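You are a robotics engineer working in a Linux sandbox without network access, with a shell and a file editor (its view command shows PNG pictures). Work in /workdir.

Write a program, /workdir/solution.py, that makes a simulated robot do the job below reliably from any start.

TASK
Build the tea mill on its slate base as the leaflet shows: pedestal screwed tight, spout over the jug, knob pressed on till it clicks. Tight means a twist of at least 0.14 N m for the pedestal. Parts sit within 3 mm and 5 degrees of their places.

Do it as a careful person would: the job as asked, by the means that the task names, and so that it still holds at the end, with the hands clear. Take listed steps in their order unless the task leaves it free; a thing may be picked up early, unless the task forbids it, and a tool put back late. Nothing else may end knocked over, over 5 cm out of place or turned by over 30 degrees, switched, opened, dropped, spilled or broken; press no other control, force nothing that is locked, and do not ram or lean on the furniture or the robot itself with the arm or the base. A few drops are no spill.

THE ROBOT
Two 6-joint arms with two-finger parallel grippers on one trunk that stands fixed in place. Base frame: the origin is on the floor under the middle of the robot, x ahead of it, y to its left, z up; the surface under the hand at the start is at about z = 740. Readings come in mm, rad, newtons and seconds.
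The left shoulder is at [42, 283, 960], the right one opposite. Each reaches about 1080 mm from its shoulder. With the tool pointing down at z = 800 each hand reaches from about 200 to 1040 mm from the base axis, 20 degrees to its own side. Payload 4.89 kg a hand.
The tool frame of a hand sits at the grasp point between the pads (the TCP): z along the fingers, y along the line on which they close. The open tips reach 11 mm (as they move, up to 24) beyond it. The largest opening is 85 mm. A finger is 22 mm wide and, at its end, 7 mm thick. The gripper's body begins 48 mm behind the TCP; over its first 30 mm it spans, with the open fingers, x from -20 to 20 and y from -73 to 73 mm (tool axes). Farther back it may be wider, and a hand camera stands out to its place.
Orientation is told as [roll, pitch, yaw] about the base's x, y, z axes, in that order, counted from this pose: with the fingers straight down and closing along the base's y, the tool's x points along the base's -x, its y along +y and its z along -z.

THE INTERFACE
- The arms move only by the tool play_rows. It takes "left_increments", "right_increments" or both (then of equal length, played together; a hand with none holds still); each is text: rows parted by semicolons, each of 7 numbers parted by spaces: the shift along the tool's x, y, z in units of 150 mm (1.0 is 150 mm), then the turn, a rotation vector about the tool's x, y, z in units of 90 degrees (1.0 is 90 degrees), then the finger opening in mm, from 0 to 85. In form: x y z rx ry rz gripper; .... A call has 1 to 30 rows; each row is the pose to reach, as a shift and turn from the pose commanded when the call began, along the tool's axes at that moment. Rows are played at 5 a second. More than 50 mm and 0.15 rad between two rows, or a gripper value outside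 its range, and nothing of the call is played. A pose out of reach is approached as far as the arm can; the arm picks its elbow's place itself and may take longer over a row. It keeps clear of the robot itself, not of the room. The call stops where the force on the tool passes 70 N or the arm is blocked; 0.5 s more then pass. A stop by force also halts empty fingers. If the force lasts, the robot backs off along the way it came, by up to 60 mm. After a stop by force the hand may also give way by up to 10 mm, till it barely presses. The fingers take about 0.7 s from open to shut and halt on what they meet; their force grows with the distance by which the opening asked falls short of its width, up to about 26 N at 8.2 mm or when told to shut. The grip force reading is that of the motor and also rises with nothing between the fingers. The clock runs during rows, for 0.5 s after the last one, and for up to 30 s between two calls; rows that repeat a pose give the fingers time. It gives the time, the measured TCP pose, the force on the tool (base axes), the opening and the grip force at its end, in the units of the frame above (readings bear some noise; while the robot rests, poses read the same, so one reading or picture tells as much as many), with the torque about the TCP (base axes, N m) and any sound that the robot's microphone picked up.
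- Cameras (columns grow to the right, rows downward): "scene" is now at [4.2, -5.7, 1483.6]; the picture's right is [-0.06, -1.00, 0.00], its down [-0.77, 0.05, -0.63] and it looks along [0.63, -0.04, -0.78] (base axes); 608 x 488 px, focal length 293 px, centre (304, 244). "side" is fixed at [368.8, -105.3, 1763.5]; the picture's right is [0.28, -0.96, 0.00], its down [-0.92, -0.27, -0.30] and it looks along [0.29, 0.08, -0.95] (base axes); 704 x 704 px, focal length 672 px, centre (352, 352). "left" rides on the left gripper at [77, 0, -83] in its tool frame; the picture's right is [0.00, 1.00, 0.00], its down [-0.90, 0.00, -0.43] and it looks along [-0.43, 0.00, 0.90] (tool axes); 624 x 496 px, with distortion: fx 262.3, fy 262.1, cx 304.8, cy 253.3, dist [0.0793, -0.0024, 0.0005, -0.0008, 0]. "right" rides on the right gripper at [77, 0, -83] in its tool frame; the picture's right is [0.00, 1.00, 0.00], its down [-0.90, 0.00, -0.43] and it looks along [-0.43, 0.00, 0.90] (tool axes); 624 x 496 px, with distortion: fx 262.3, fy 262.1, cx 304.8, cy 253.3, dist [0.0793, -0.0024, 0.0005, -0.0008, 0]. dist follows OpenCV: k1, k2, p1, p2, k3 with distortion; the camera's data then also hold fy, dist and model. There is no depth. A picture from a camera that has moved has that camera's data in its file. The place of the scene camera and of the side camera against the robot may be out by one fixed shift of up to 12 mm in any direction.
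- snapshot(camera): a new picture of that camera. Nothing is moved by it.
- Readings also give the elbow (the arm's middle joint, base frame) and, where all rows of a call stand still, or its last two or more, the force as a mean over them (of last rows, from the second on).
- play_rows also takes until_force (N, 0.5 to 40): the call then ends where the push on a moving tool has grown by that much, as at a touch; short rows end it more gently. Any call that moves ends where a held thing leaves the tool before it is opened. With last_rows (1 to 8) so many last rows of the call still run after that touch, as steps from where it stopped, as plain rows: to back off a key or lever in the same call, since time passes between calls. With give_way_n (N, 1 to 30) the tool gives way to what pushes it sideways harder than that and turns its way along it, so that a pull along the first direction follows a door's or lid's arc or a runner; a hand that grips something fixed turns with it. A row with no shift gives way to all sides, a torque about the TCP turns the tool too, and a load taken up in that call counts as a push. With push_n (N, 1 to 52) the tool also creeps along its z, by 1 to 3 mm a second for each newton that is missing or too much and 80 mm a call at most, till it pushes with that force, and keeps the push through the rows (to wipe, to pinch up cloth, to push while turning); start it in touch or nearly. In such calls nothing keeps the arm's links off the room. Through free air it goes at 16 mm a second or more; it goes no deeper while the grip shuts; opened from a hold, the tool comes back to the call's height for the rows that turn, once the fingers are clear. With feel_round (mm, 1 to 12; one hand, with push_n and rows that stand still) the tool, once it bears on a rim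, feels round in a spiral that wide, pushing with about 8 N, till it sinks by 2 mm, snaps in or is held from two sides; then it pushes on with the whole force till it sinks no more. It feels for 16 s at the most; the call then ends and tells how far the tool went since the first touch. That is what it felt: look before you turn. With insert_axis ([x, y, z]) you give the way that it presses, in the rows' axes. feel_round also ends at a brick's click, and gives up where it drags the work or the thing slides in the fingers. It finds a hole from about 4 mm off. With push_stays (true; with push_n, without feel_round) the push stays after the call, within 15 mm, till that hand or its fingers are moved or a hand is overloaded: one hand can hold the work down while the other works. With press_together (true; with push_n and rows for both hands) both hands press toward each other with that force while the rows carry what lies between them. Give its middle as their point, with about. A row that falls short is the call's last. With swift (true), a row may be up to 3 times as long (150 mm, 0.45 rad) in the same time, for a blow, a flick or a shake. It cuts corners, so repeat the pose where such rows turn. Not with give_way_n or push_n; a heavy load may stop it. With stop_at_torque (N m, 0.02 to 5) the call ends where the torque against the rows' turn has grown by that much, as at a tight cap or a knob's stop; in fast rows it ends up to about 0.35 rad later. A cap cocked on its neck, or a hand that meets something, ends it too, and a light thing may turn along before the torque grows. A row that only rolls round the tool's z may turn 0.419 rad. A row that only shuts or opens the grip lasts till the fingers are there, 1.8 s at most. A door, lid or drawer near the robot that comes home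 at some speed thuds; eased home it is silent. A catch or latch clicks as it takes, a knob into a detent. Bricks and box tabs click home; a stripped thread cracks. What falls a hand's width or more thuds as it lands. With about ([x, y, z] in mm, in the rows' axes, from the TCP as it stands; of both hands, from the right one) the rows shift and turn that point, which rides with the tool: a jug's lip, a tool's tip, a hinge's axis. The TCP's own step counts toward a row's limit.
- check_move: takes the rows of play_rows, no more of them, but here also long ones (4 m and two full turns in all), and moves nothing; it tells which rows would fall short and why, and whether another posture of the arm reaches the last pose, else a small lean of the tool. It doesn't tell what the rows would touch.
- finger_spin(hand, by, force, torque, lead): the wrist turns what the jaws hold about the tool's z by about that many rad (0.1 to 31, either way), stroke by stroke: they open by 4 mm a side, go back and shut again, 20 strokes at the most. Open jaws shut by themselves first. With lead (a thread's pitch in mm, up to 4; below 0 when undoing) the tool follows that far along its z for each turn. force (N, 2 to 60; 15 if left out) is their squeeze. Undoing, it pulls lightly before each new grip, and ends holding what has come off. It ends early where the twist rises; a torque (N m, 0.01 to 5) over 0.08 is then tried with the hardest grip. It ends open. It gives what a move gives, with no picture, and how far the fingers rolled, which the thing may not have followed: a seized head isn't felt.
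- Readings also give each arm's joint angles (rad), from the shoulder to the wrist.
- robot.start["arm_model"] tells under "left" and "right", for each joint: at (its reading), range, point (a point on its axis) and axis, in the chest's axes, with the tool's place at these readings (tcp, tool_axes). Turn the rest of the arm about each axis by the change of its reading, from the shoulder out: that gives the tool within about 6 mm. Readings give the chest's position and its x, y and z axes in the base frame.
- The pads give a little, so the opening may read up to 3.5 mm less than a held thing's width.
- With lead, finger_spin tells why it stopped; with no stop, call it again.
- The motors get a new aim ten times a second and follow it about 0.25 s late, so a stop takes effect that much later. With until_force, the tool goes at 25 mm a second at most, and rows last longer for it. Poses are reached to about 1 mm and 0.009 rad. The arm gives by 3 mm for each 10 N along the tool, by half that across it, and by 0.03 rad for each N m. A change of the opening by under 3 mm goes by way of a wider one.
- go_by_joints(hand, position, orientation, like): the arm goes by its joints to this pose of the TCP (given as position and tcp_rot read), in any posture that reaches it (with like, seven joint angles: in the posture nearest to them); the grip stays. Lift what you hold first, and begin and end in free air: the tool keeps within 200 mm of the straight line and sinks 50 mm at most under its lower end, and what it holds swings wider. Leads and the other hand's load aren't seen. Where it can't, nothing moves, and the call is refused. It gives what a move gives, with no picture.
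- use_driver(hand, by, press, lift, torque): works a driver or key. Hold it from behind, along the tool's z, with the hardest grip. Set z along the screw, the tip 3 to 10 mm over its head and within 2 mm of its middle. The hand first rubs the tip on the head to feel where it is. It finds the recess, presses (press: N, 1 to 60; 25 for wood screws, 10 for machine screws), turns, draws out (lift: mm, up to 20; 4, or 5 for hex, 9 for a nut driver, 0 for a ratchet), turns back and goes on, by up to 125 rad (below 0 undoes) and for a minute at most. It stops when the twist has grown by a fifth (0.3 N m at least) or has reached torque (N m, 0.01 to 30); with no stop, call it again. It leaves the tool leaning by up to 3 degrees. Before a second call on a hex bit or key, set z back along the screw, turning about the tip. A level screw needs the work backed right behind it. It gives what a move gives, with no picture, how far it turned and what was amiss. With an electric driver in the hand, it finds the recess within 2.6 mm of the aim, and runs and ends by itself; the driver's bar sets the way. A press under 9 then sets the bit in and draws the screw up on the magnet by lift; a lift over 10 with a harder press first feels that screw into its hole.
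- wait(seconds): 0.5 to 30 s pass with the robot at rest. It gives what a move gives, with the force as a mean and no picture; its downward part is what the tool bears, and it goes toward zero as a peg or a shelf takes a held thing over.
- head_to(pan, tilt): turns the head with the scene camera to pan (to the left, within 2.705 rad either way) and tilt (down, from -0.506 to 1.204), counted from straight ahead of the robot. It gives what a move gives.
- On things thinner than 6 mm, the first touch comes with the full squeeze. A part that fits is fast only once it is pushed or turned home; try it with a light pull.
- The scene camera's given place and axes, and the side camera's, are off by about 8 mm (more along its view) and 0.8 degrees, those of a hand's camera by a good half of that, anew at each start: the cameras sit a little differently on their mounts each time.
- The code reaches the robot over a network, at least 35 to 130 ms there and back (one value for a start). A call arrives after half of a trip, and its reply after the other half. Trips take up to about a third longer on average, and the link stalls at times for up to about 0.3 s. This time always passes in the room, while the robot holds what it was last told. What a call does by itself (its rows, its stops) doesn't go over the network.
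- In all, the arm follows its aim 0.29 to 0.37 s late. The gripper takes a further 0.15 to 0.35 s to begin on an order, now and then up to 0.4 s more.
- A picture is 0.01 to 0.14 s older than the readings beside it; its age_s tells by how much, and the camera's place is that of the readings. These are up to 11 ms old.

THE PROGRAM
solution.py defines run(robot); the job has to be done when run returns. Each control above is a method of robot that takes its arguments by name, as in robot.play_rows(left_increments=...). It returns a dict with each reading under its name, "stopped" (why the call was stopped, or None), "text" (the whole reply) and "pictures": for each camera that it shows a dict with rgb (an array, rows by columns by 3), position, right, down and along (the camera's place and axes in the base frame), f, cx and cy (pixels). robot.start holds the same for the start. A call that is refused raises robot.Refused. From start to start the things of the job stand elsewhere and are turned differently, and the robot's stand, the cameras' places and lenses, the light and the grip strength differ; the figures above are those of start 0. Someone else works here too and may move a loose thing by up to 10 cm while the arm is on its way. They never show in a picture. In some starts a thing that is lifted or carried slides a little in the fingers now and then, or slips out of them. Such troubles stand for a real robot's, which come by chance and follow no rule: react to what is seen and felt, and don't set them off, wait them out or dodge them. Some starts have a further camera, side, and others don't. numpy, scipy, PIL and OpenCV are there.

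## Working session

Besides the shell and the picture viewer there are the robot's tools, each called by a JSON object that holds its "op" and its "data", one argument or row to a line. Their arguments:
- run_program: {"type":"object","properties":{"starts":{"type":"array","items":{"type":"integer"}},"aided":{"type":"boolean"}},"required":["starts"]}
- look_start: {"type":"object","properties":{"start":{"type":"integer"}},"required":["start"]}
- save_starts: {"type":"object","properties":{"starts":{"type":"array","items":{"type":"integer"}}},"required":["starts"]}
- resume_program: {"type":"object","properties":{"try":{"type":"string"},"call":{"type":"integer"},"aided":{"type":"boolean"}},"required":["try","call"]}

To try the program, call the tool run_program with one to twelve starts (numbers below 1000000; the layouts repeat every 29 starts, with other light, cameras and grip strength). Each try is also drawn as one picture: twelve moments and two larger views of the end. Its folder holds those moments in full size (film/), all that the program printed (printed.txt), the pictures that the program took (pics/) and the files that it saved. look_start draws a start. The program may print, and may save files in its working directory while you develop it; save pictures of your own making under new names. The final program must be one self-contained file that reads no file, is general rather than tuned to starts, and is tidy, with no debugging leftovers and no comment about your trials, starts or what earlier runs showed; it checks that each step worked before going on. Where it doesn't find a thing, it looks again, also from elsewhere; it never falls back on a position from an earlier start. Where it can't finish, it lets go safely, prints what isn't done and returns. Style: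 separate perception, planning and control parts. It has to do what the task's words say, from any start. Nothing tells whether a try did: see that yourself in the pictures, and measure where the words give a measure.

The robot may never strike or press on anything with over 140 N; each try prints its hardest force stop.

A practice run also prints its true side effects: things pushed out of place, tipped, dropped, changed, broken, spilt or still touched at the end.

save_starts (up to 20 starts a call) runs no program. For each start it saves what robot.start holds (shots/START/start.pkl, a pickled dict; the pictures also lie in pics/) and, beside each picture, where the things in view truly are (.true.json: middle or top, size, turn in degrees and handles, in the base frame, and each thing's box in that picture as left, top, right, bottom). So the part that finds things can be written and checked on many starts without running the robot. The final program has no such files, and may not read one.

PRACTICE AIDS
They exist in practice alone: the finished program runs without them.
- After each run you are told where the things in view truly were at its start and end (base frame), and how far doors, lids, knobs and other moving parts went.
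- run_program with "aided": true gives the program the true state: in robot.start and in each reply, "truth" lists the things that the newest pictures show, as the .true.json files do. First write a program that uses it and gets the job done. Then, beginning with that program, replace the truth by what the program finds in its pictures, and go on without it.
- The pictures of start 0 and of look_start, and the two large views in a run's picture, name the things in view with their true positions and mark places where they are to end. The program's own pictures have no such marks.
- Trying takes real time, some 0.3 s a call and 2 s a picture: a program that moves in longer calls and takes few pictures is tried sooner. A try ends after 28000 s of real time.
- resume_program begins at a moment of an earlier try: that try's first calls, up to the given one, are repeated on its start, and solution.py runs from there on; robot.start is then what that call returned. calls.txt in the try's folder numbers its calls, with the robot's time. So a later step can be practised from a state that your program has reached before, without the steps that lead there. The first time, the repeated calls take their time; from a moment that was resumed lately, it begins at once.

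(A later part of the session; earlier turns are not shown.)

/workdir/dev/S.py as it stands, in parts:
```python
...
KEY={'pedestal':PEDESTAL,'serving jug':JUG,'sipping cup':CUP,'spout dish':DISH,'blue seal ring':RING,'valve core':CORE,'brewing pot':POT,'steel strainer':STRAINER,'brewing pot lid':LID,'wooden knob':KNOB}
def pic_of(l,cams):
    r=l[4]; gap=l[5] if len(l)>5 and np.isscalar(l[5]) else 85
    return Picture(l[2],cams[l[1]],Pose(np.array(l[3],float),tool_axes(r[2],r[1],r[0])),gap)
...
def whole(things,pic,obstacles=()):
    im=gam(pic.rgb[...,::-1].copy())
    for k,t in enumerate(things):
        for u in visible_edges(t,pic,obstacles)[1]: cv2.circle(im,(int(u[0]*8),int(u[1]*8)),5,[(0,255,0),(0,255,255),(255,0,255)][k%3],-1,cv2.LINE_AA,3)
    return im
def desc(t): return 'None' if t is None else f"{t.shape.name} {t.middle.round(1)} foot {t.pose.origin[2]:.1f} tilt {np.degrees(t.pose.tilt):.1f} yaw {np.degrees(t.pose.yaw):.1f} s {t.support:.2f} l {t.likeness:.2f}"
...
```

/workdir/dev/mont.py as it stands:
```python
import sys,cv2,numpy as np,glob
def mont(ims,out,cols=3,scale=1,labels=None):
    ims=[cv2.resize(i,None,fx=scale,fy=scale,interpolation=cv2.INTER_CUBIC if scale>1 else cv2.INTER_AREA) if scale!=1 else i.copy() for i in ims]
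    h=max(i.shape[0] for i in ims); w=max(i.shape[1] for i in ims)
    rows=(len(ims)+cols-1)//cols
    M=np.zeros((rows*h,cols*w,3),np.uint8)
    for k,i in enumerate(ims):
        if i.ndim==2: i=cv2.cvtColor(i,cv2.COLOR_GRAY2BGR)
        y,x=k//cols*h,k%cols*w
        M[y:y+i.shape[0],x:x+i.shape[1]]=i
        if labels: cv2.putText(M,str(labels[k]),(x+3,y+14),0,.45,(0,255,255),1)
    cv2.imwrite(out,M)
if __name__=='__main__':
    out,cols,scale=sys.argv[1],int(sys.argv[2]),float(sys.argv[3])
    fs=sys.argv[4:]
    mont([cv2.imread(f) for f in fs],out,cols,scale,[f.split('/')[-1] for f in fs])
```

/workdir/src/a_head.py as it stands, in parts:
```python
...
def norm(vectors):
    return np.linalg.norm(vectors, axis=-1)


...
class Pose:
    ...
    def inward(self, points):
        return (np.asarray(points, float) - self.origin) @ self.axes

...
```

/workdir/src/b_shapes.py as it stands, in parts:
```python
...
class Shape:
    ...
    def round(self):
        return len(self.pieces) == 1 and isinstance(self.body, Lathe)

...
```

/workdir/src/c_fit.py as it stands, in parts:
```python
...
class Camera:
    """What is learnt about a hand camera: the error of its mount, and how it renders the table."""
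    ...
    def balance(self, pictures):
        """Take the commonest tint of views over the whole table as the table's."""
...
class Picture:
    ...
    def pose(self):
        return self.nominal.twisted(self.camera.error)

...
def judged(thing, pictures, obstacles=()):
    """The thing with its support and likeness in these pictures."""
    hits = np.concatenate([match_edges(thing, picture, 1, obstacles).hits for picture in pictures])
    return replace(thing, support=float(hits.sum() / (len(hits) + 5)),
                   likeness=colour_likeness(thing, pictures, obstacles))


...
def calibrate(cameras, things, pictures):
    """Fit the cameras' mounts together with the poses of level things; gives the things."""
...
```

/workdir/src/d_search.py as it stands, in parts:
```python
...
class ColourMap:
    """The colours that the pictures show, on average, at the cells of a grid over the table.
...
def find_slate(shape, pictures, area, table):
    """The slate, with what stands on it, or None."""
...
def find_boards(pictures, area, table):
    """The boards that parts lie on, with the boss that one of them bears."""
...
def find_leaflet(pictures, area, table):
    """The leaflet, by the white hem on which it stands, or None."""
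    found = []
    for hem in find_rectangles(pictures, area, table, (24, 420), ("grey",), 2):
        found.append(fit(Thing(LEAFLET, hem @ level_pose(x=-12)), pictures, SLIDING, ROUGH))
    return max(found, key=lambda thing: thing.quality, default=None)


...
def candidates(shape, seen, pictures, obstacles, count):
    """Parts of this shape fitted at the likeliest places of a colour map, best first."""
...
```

View /workdir/tmp/a.png

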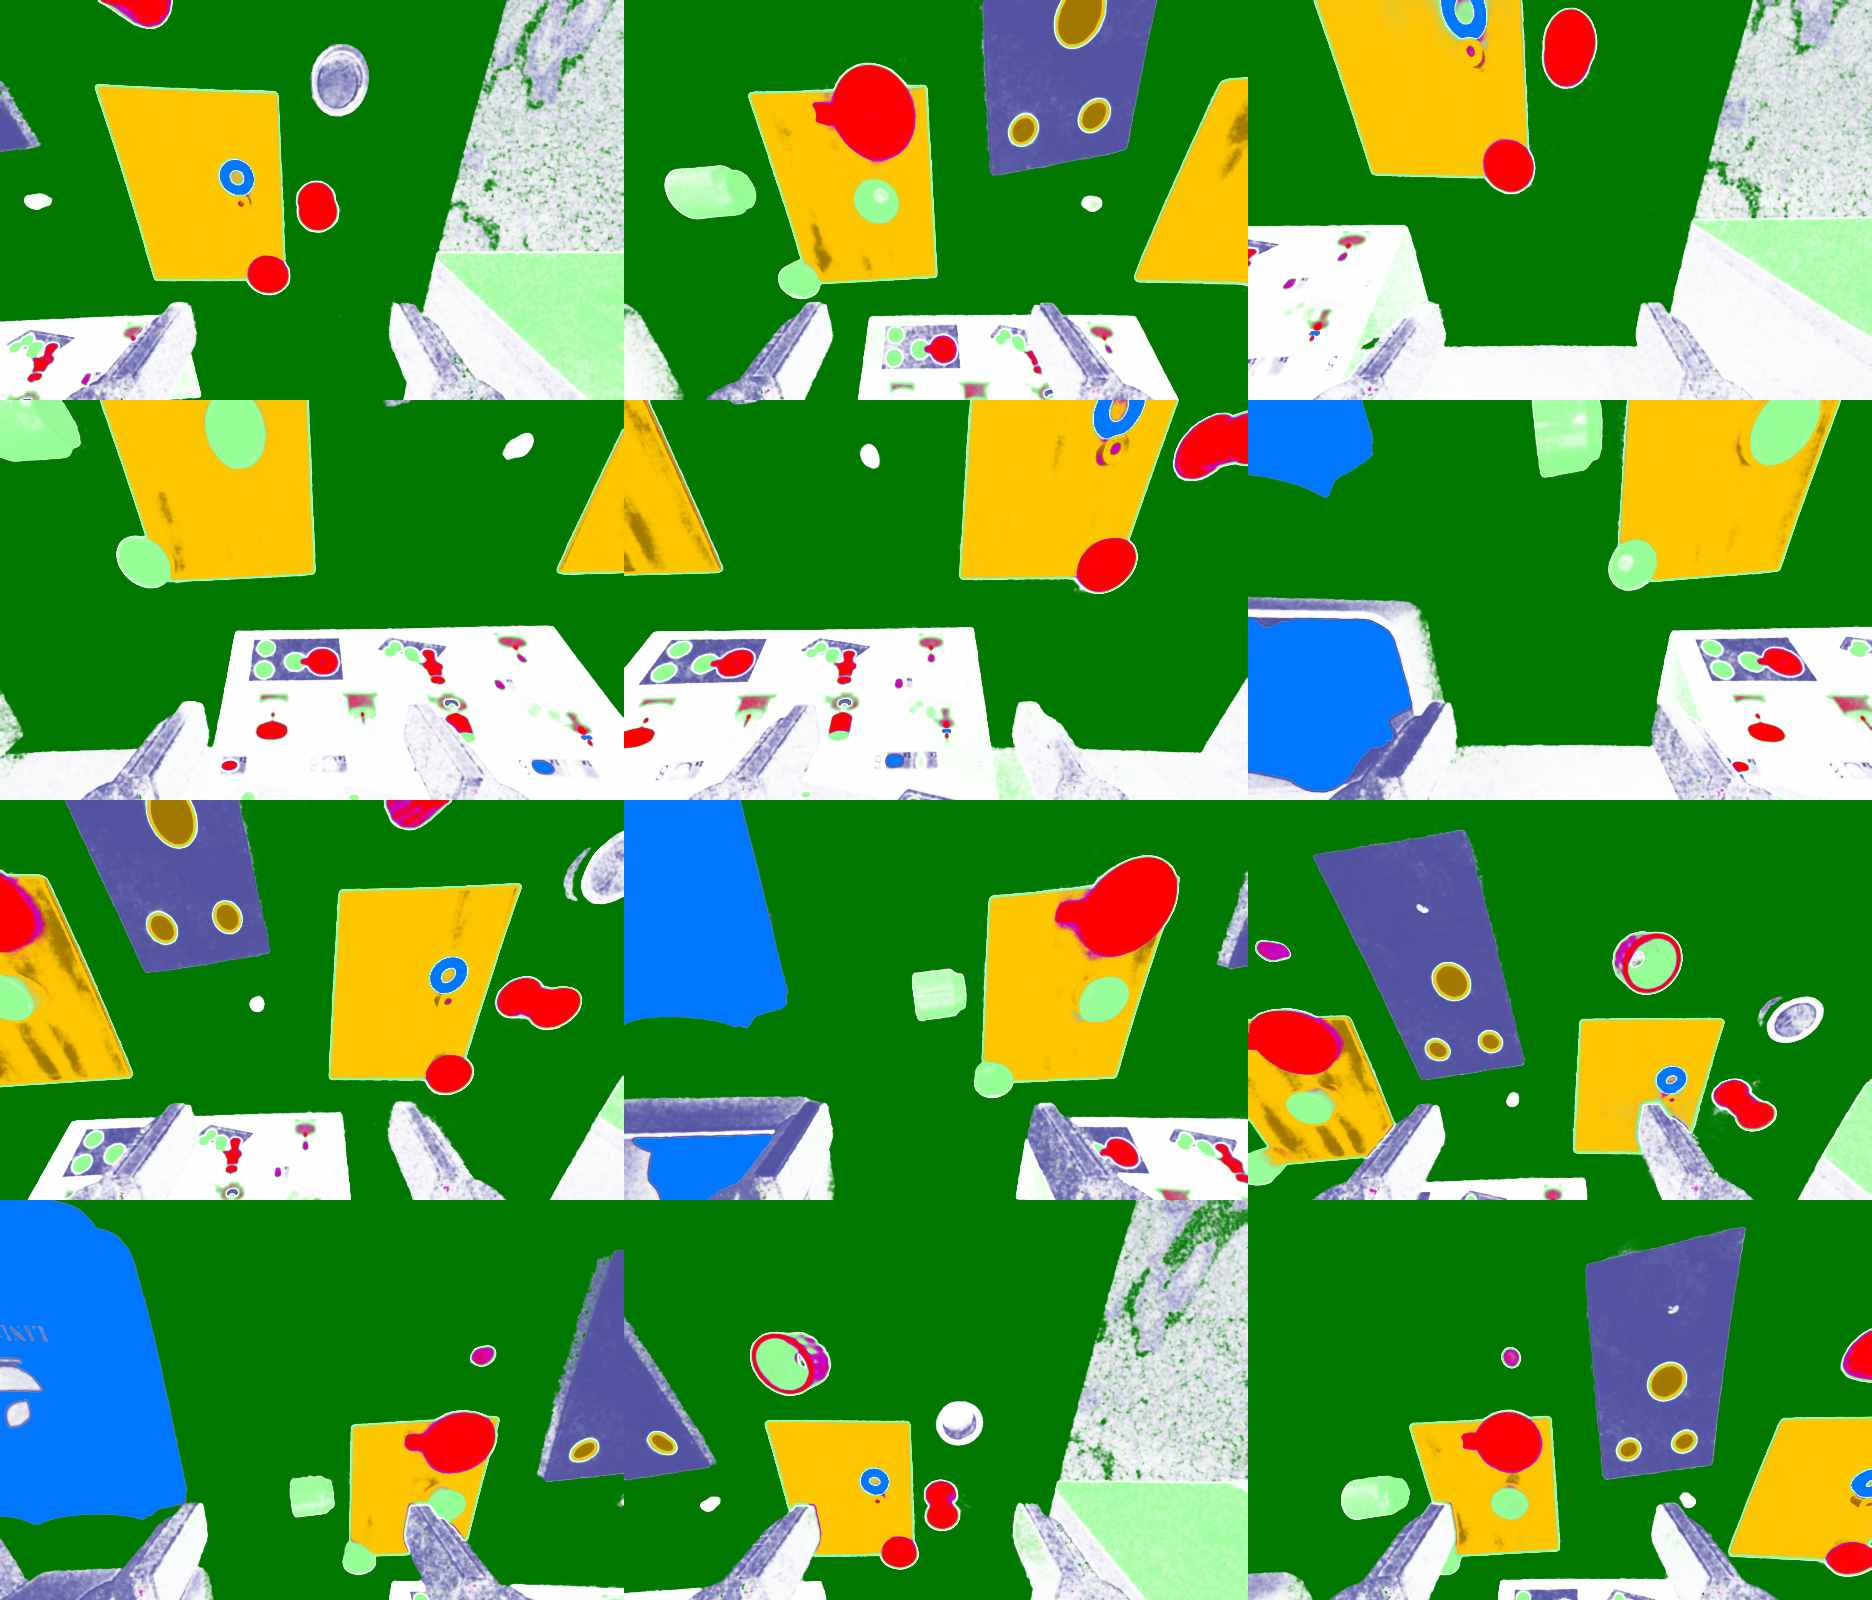

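```bash
cd /workdir; cat > dev/t5.py <<'E'
from S import *
AREA=((200,-720),(1060,680))
def floor_of(table,slabs):
    def floor(xy):
        h=np.full(np.shape(xy)[:-1],table,float); P=np.concatenate([xy,h[...,None]],-1)
        for t in slabs:
            b=t.shape.body
            if isinstance(b,Block): h=np.where((np.abs(t.pose.inward(P)[...,:2])<b.high[:2]).all(-1),table+b.high[2],h)
        return h
    return floor
for s in map(int,sys.argv[1:]):
    log,T,am=pickle.load(open(f'/workdir/runs/010_start{s}/log.pkl','rb'))
    m={'left':Camera(),'right':Camera()}
    pics=[pic_of(l,m) for l in log]; sv=pics[:12]
    t0=time.time()
    for c in m.values(): c.balance([p for p in sv if p.camera is c])
    slate=find_slate(SLATE,sv,AREA,740.); print('==',s,desc(slate),round(time.time()-t0,1))
    boards=find_boards(sv,AREA,740.)
    slate,*_=calibrate(list(m.values()),[slate],pics); print(desc(judged(slate,pics)),m['left'].error,m['right'].error,round(time.time()-t0,1))
    boards=find_boards(sv,AREA,740.); leaf=find_leaflet(sv,AREA,740.)
    for b in boards: print(desc(b))
    print(desc(leaf),leaf.pose.origin,[(t['centre'],t['yaw']) for t in T if 'leaf' in t['name']],round(time.time()-t0,1))
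    floor=floor_of(740.,[slate]+boards)
    seen=ColourMap(sv,AREA,floor,LEVELS,[leaf]); print(round(time.time()-t0,1))
    for name,shape in KEY.items():
        c=candidates(shape,seen,sv,[leaf],4)
        tt=[t for t in T if t['name']==name]
        line=''
        for x in c:
            cen=x.middle+(11*x.pose.axes[:,0] if shape is DISH else 0)
            t=min(tt,key=lambda t:norm(cen-t['centre'])) if tt else None
            if t and norm(cen-t['centre'])<15: line+=f" [OK {norm(cen-t['centre']):.1f} tilt {np.degrees(x.pose.tilt):.0f}/{t['tilt']} "+(f"yaw {np.degrees(x.pose.yaw):.0f}/{t['yaw']:.0f} " if shape is DISH else '')+f"s{x.support:.2f} l{x.likeness:.2f}]"
            else: line+=f" ({x.support:.2f} {x.likeness:.2f})"
        print(f'{shape.name:10s}',line)
    print(round(time.time()-t0,1))
    mont([whole([leaf,slate]+boards,p) for p in sv[2:8]],f'tmp/s{s}.png',3)
E
python3 dev/t5.py 40 & python3 dev/t5.py 52 > tmp/o2; wait; cat tmp/o2
```

```text
== 40 slate base [417.7   1.8 752.4] foot 740.0 tilt 0.0 yaw 9.1 s 0.32 l 0.75 7.2
slate base [419.1   3.  752.5] foot 740.1 tilt 0.0 yaw 9.7 s 0.79 l 0.85 [4.343 0.186 0.911 0.    0.007 0.001] [-0.934  0.619  3.011 -0.003  0.003 -0.005] 12.7
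board [580.2 270.1 744. ] foot 740.0 tilt 0.0 yaw -89.9 s 0.74 l 0.90
board [ 582.8 -220.5  744. ] foot 740.0 tilt 0.0 yaw -86.3 s 0.72 l 0.75
leaflet [1125.5  -48.1  866.8] foot 740.0 tilt 0.0 yaw 1.0 s 0.59 l 0.97 [1056.262  -49.27   740.   ] [([868.0, -13.0, 873.0], -89.0)] 15.6
17.6
pedestal    [OK 0.4 tilt 0/0 s0.85 l0.93] (0.33 0.89) (0.25 0.77) (0.37 0.33)
jug         [OK 1.0 tilt 88/89 s0.66 l0.86] (0.50 0.68) (0.34 0.68) (0.49 0.24)
cup         [OK 1.0 tilt 2/0 s0.82 l0.93] [OK 0.2 tilt 0/0 s0.82 l0.92] (0.22 0.38) (0.05 0.39)
spout dish  [OK 2.9 tilt 174/0 yaw -91/-91 s0.59 l0.96] (0.23 0.47) (0.19 0.44) (0.29 0.22)
seal ring   [OK 0.5 tilt 2/0 s0.79 l0.97] (0.56 0.66) (0.32 0.99) (0.28 0.67)
valve core  [OK 0.5 tilt 4/0 s0.83 l0.96] [OK 0.3 tilt 0/0 s0.82 l0.95] (0.42 0.83) (0.32 0.78)
pot         [OK 0.3 tilt 0/0 s0.89 l0.81] (0.33 0.48) (0.27 0.45) (0.28 0.29)
strainer    (0.48 0.37) (0.16 0.92) (0.27 0.52) (0.43 0.27)
lid         [OK 0.2 tilt 1/0 s0.85 l0.97] (0.38 0.83) (0.33 0.94) (0.34 0.74)
knob        [OK 0.7 tilt 0/0 s0.86 l0.73] (0.58 0.43) (0.37 0.48) (0.33 0.41)
55.0
== 52 slate base [628.3  18.  752.4] foot 740.0 tilt 0.0 yaw -0.1 s 0.49 l 0.77 7.9
slate base [629.1  18.7 752.3] foot 739.9 tilt 0.0 yaw -0.1 s 0.79 l 0.83 [-3.119 -0.485  3.041 -0.003  0.005 -0.004] [ 3.887 -4.322  8.526 -0.003 -0.001 -0.001] 13.5
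board [ 679.7 -230.2  744. ] foot 740.0 tilt 0.0 yaw -90.0 s 0.73 l 0.86
board [679.9 270.1 744. ] foot 740.0 tilt 0.0 yaw -89.9 s 0.82 l 0.89
boss [680.4 320.1 754.5] foot 748.0 tilt 0.0 yaw -89.9 s 0.42 l 0.75
leaflet [923.2 -61.6 866.8] foot 740.0 tilt 0.0 yaw 5.7 s 0.66 l 0.84 [854.27  -68.524 740.   ] [] 16.5
18.5
pedestal    [OK 1.1 tilt 0/0 s0.82 l0.90] (0.36 0.82) (0.30 0.77) (0.35 0.57)
jug         [OK 0.8 tilt 0/0 s0.90 l0.95] (0.42 0.69) (0.29 0.54) (0.39 0.23)
cup         [OK 0.8 tilt 1/0 s0.92 l0.96] [OK 0.9 tilt 82/81 s0.78 l0.91] (0.52 0.36) (0.37 0.39)
spout dish  [OK 2.1 tilt 6/14 yaw -155/-153 s0.58 l0.92] (0.30 0.78) (0.23 0.50) (0.25 0.33)
seal ring   [OK 1.2 tilt 1/0 s0.91 l1.00] (0.49 0.98) (0.47 0.94) (0.11 0.99)
valve core  [OK 0.5 tilt 1/0 s0.84 l0.81] (0.38 0.93) (0.38 0.93) (0.02 0.97)
pot         [OK 1.0 tilt 0/0 s0.88 l0.82] (0.67 0.35) (0.32 0.53) (0.32 0.48)
strainer    (0.27 0.97) (0.47 0.42) (0.46 0.38) (0.39 0.39)
lid         [OK 0.9 tilt 1/0 s0.81 l0.96] (0.43 0.96) (0.40 0.78) (0.49 0.63)
knob        [OK 1.4 tilt 1/0 s0.89 l0.77] (0.67 0.46) (0.43 0.46) (0.43 0.44)
60.1
```

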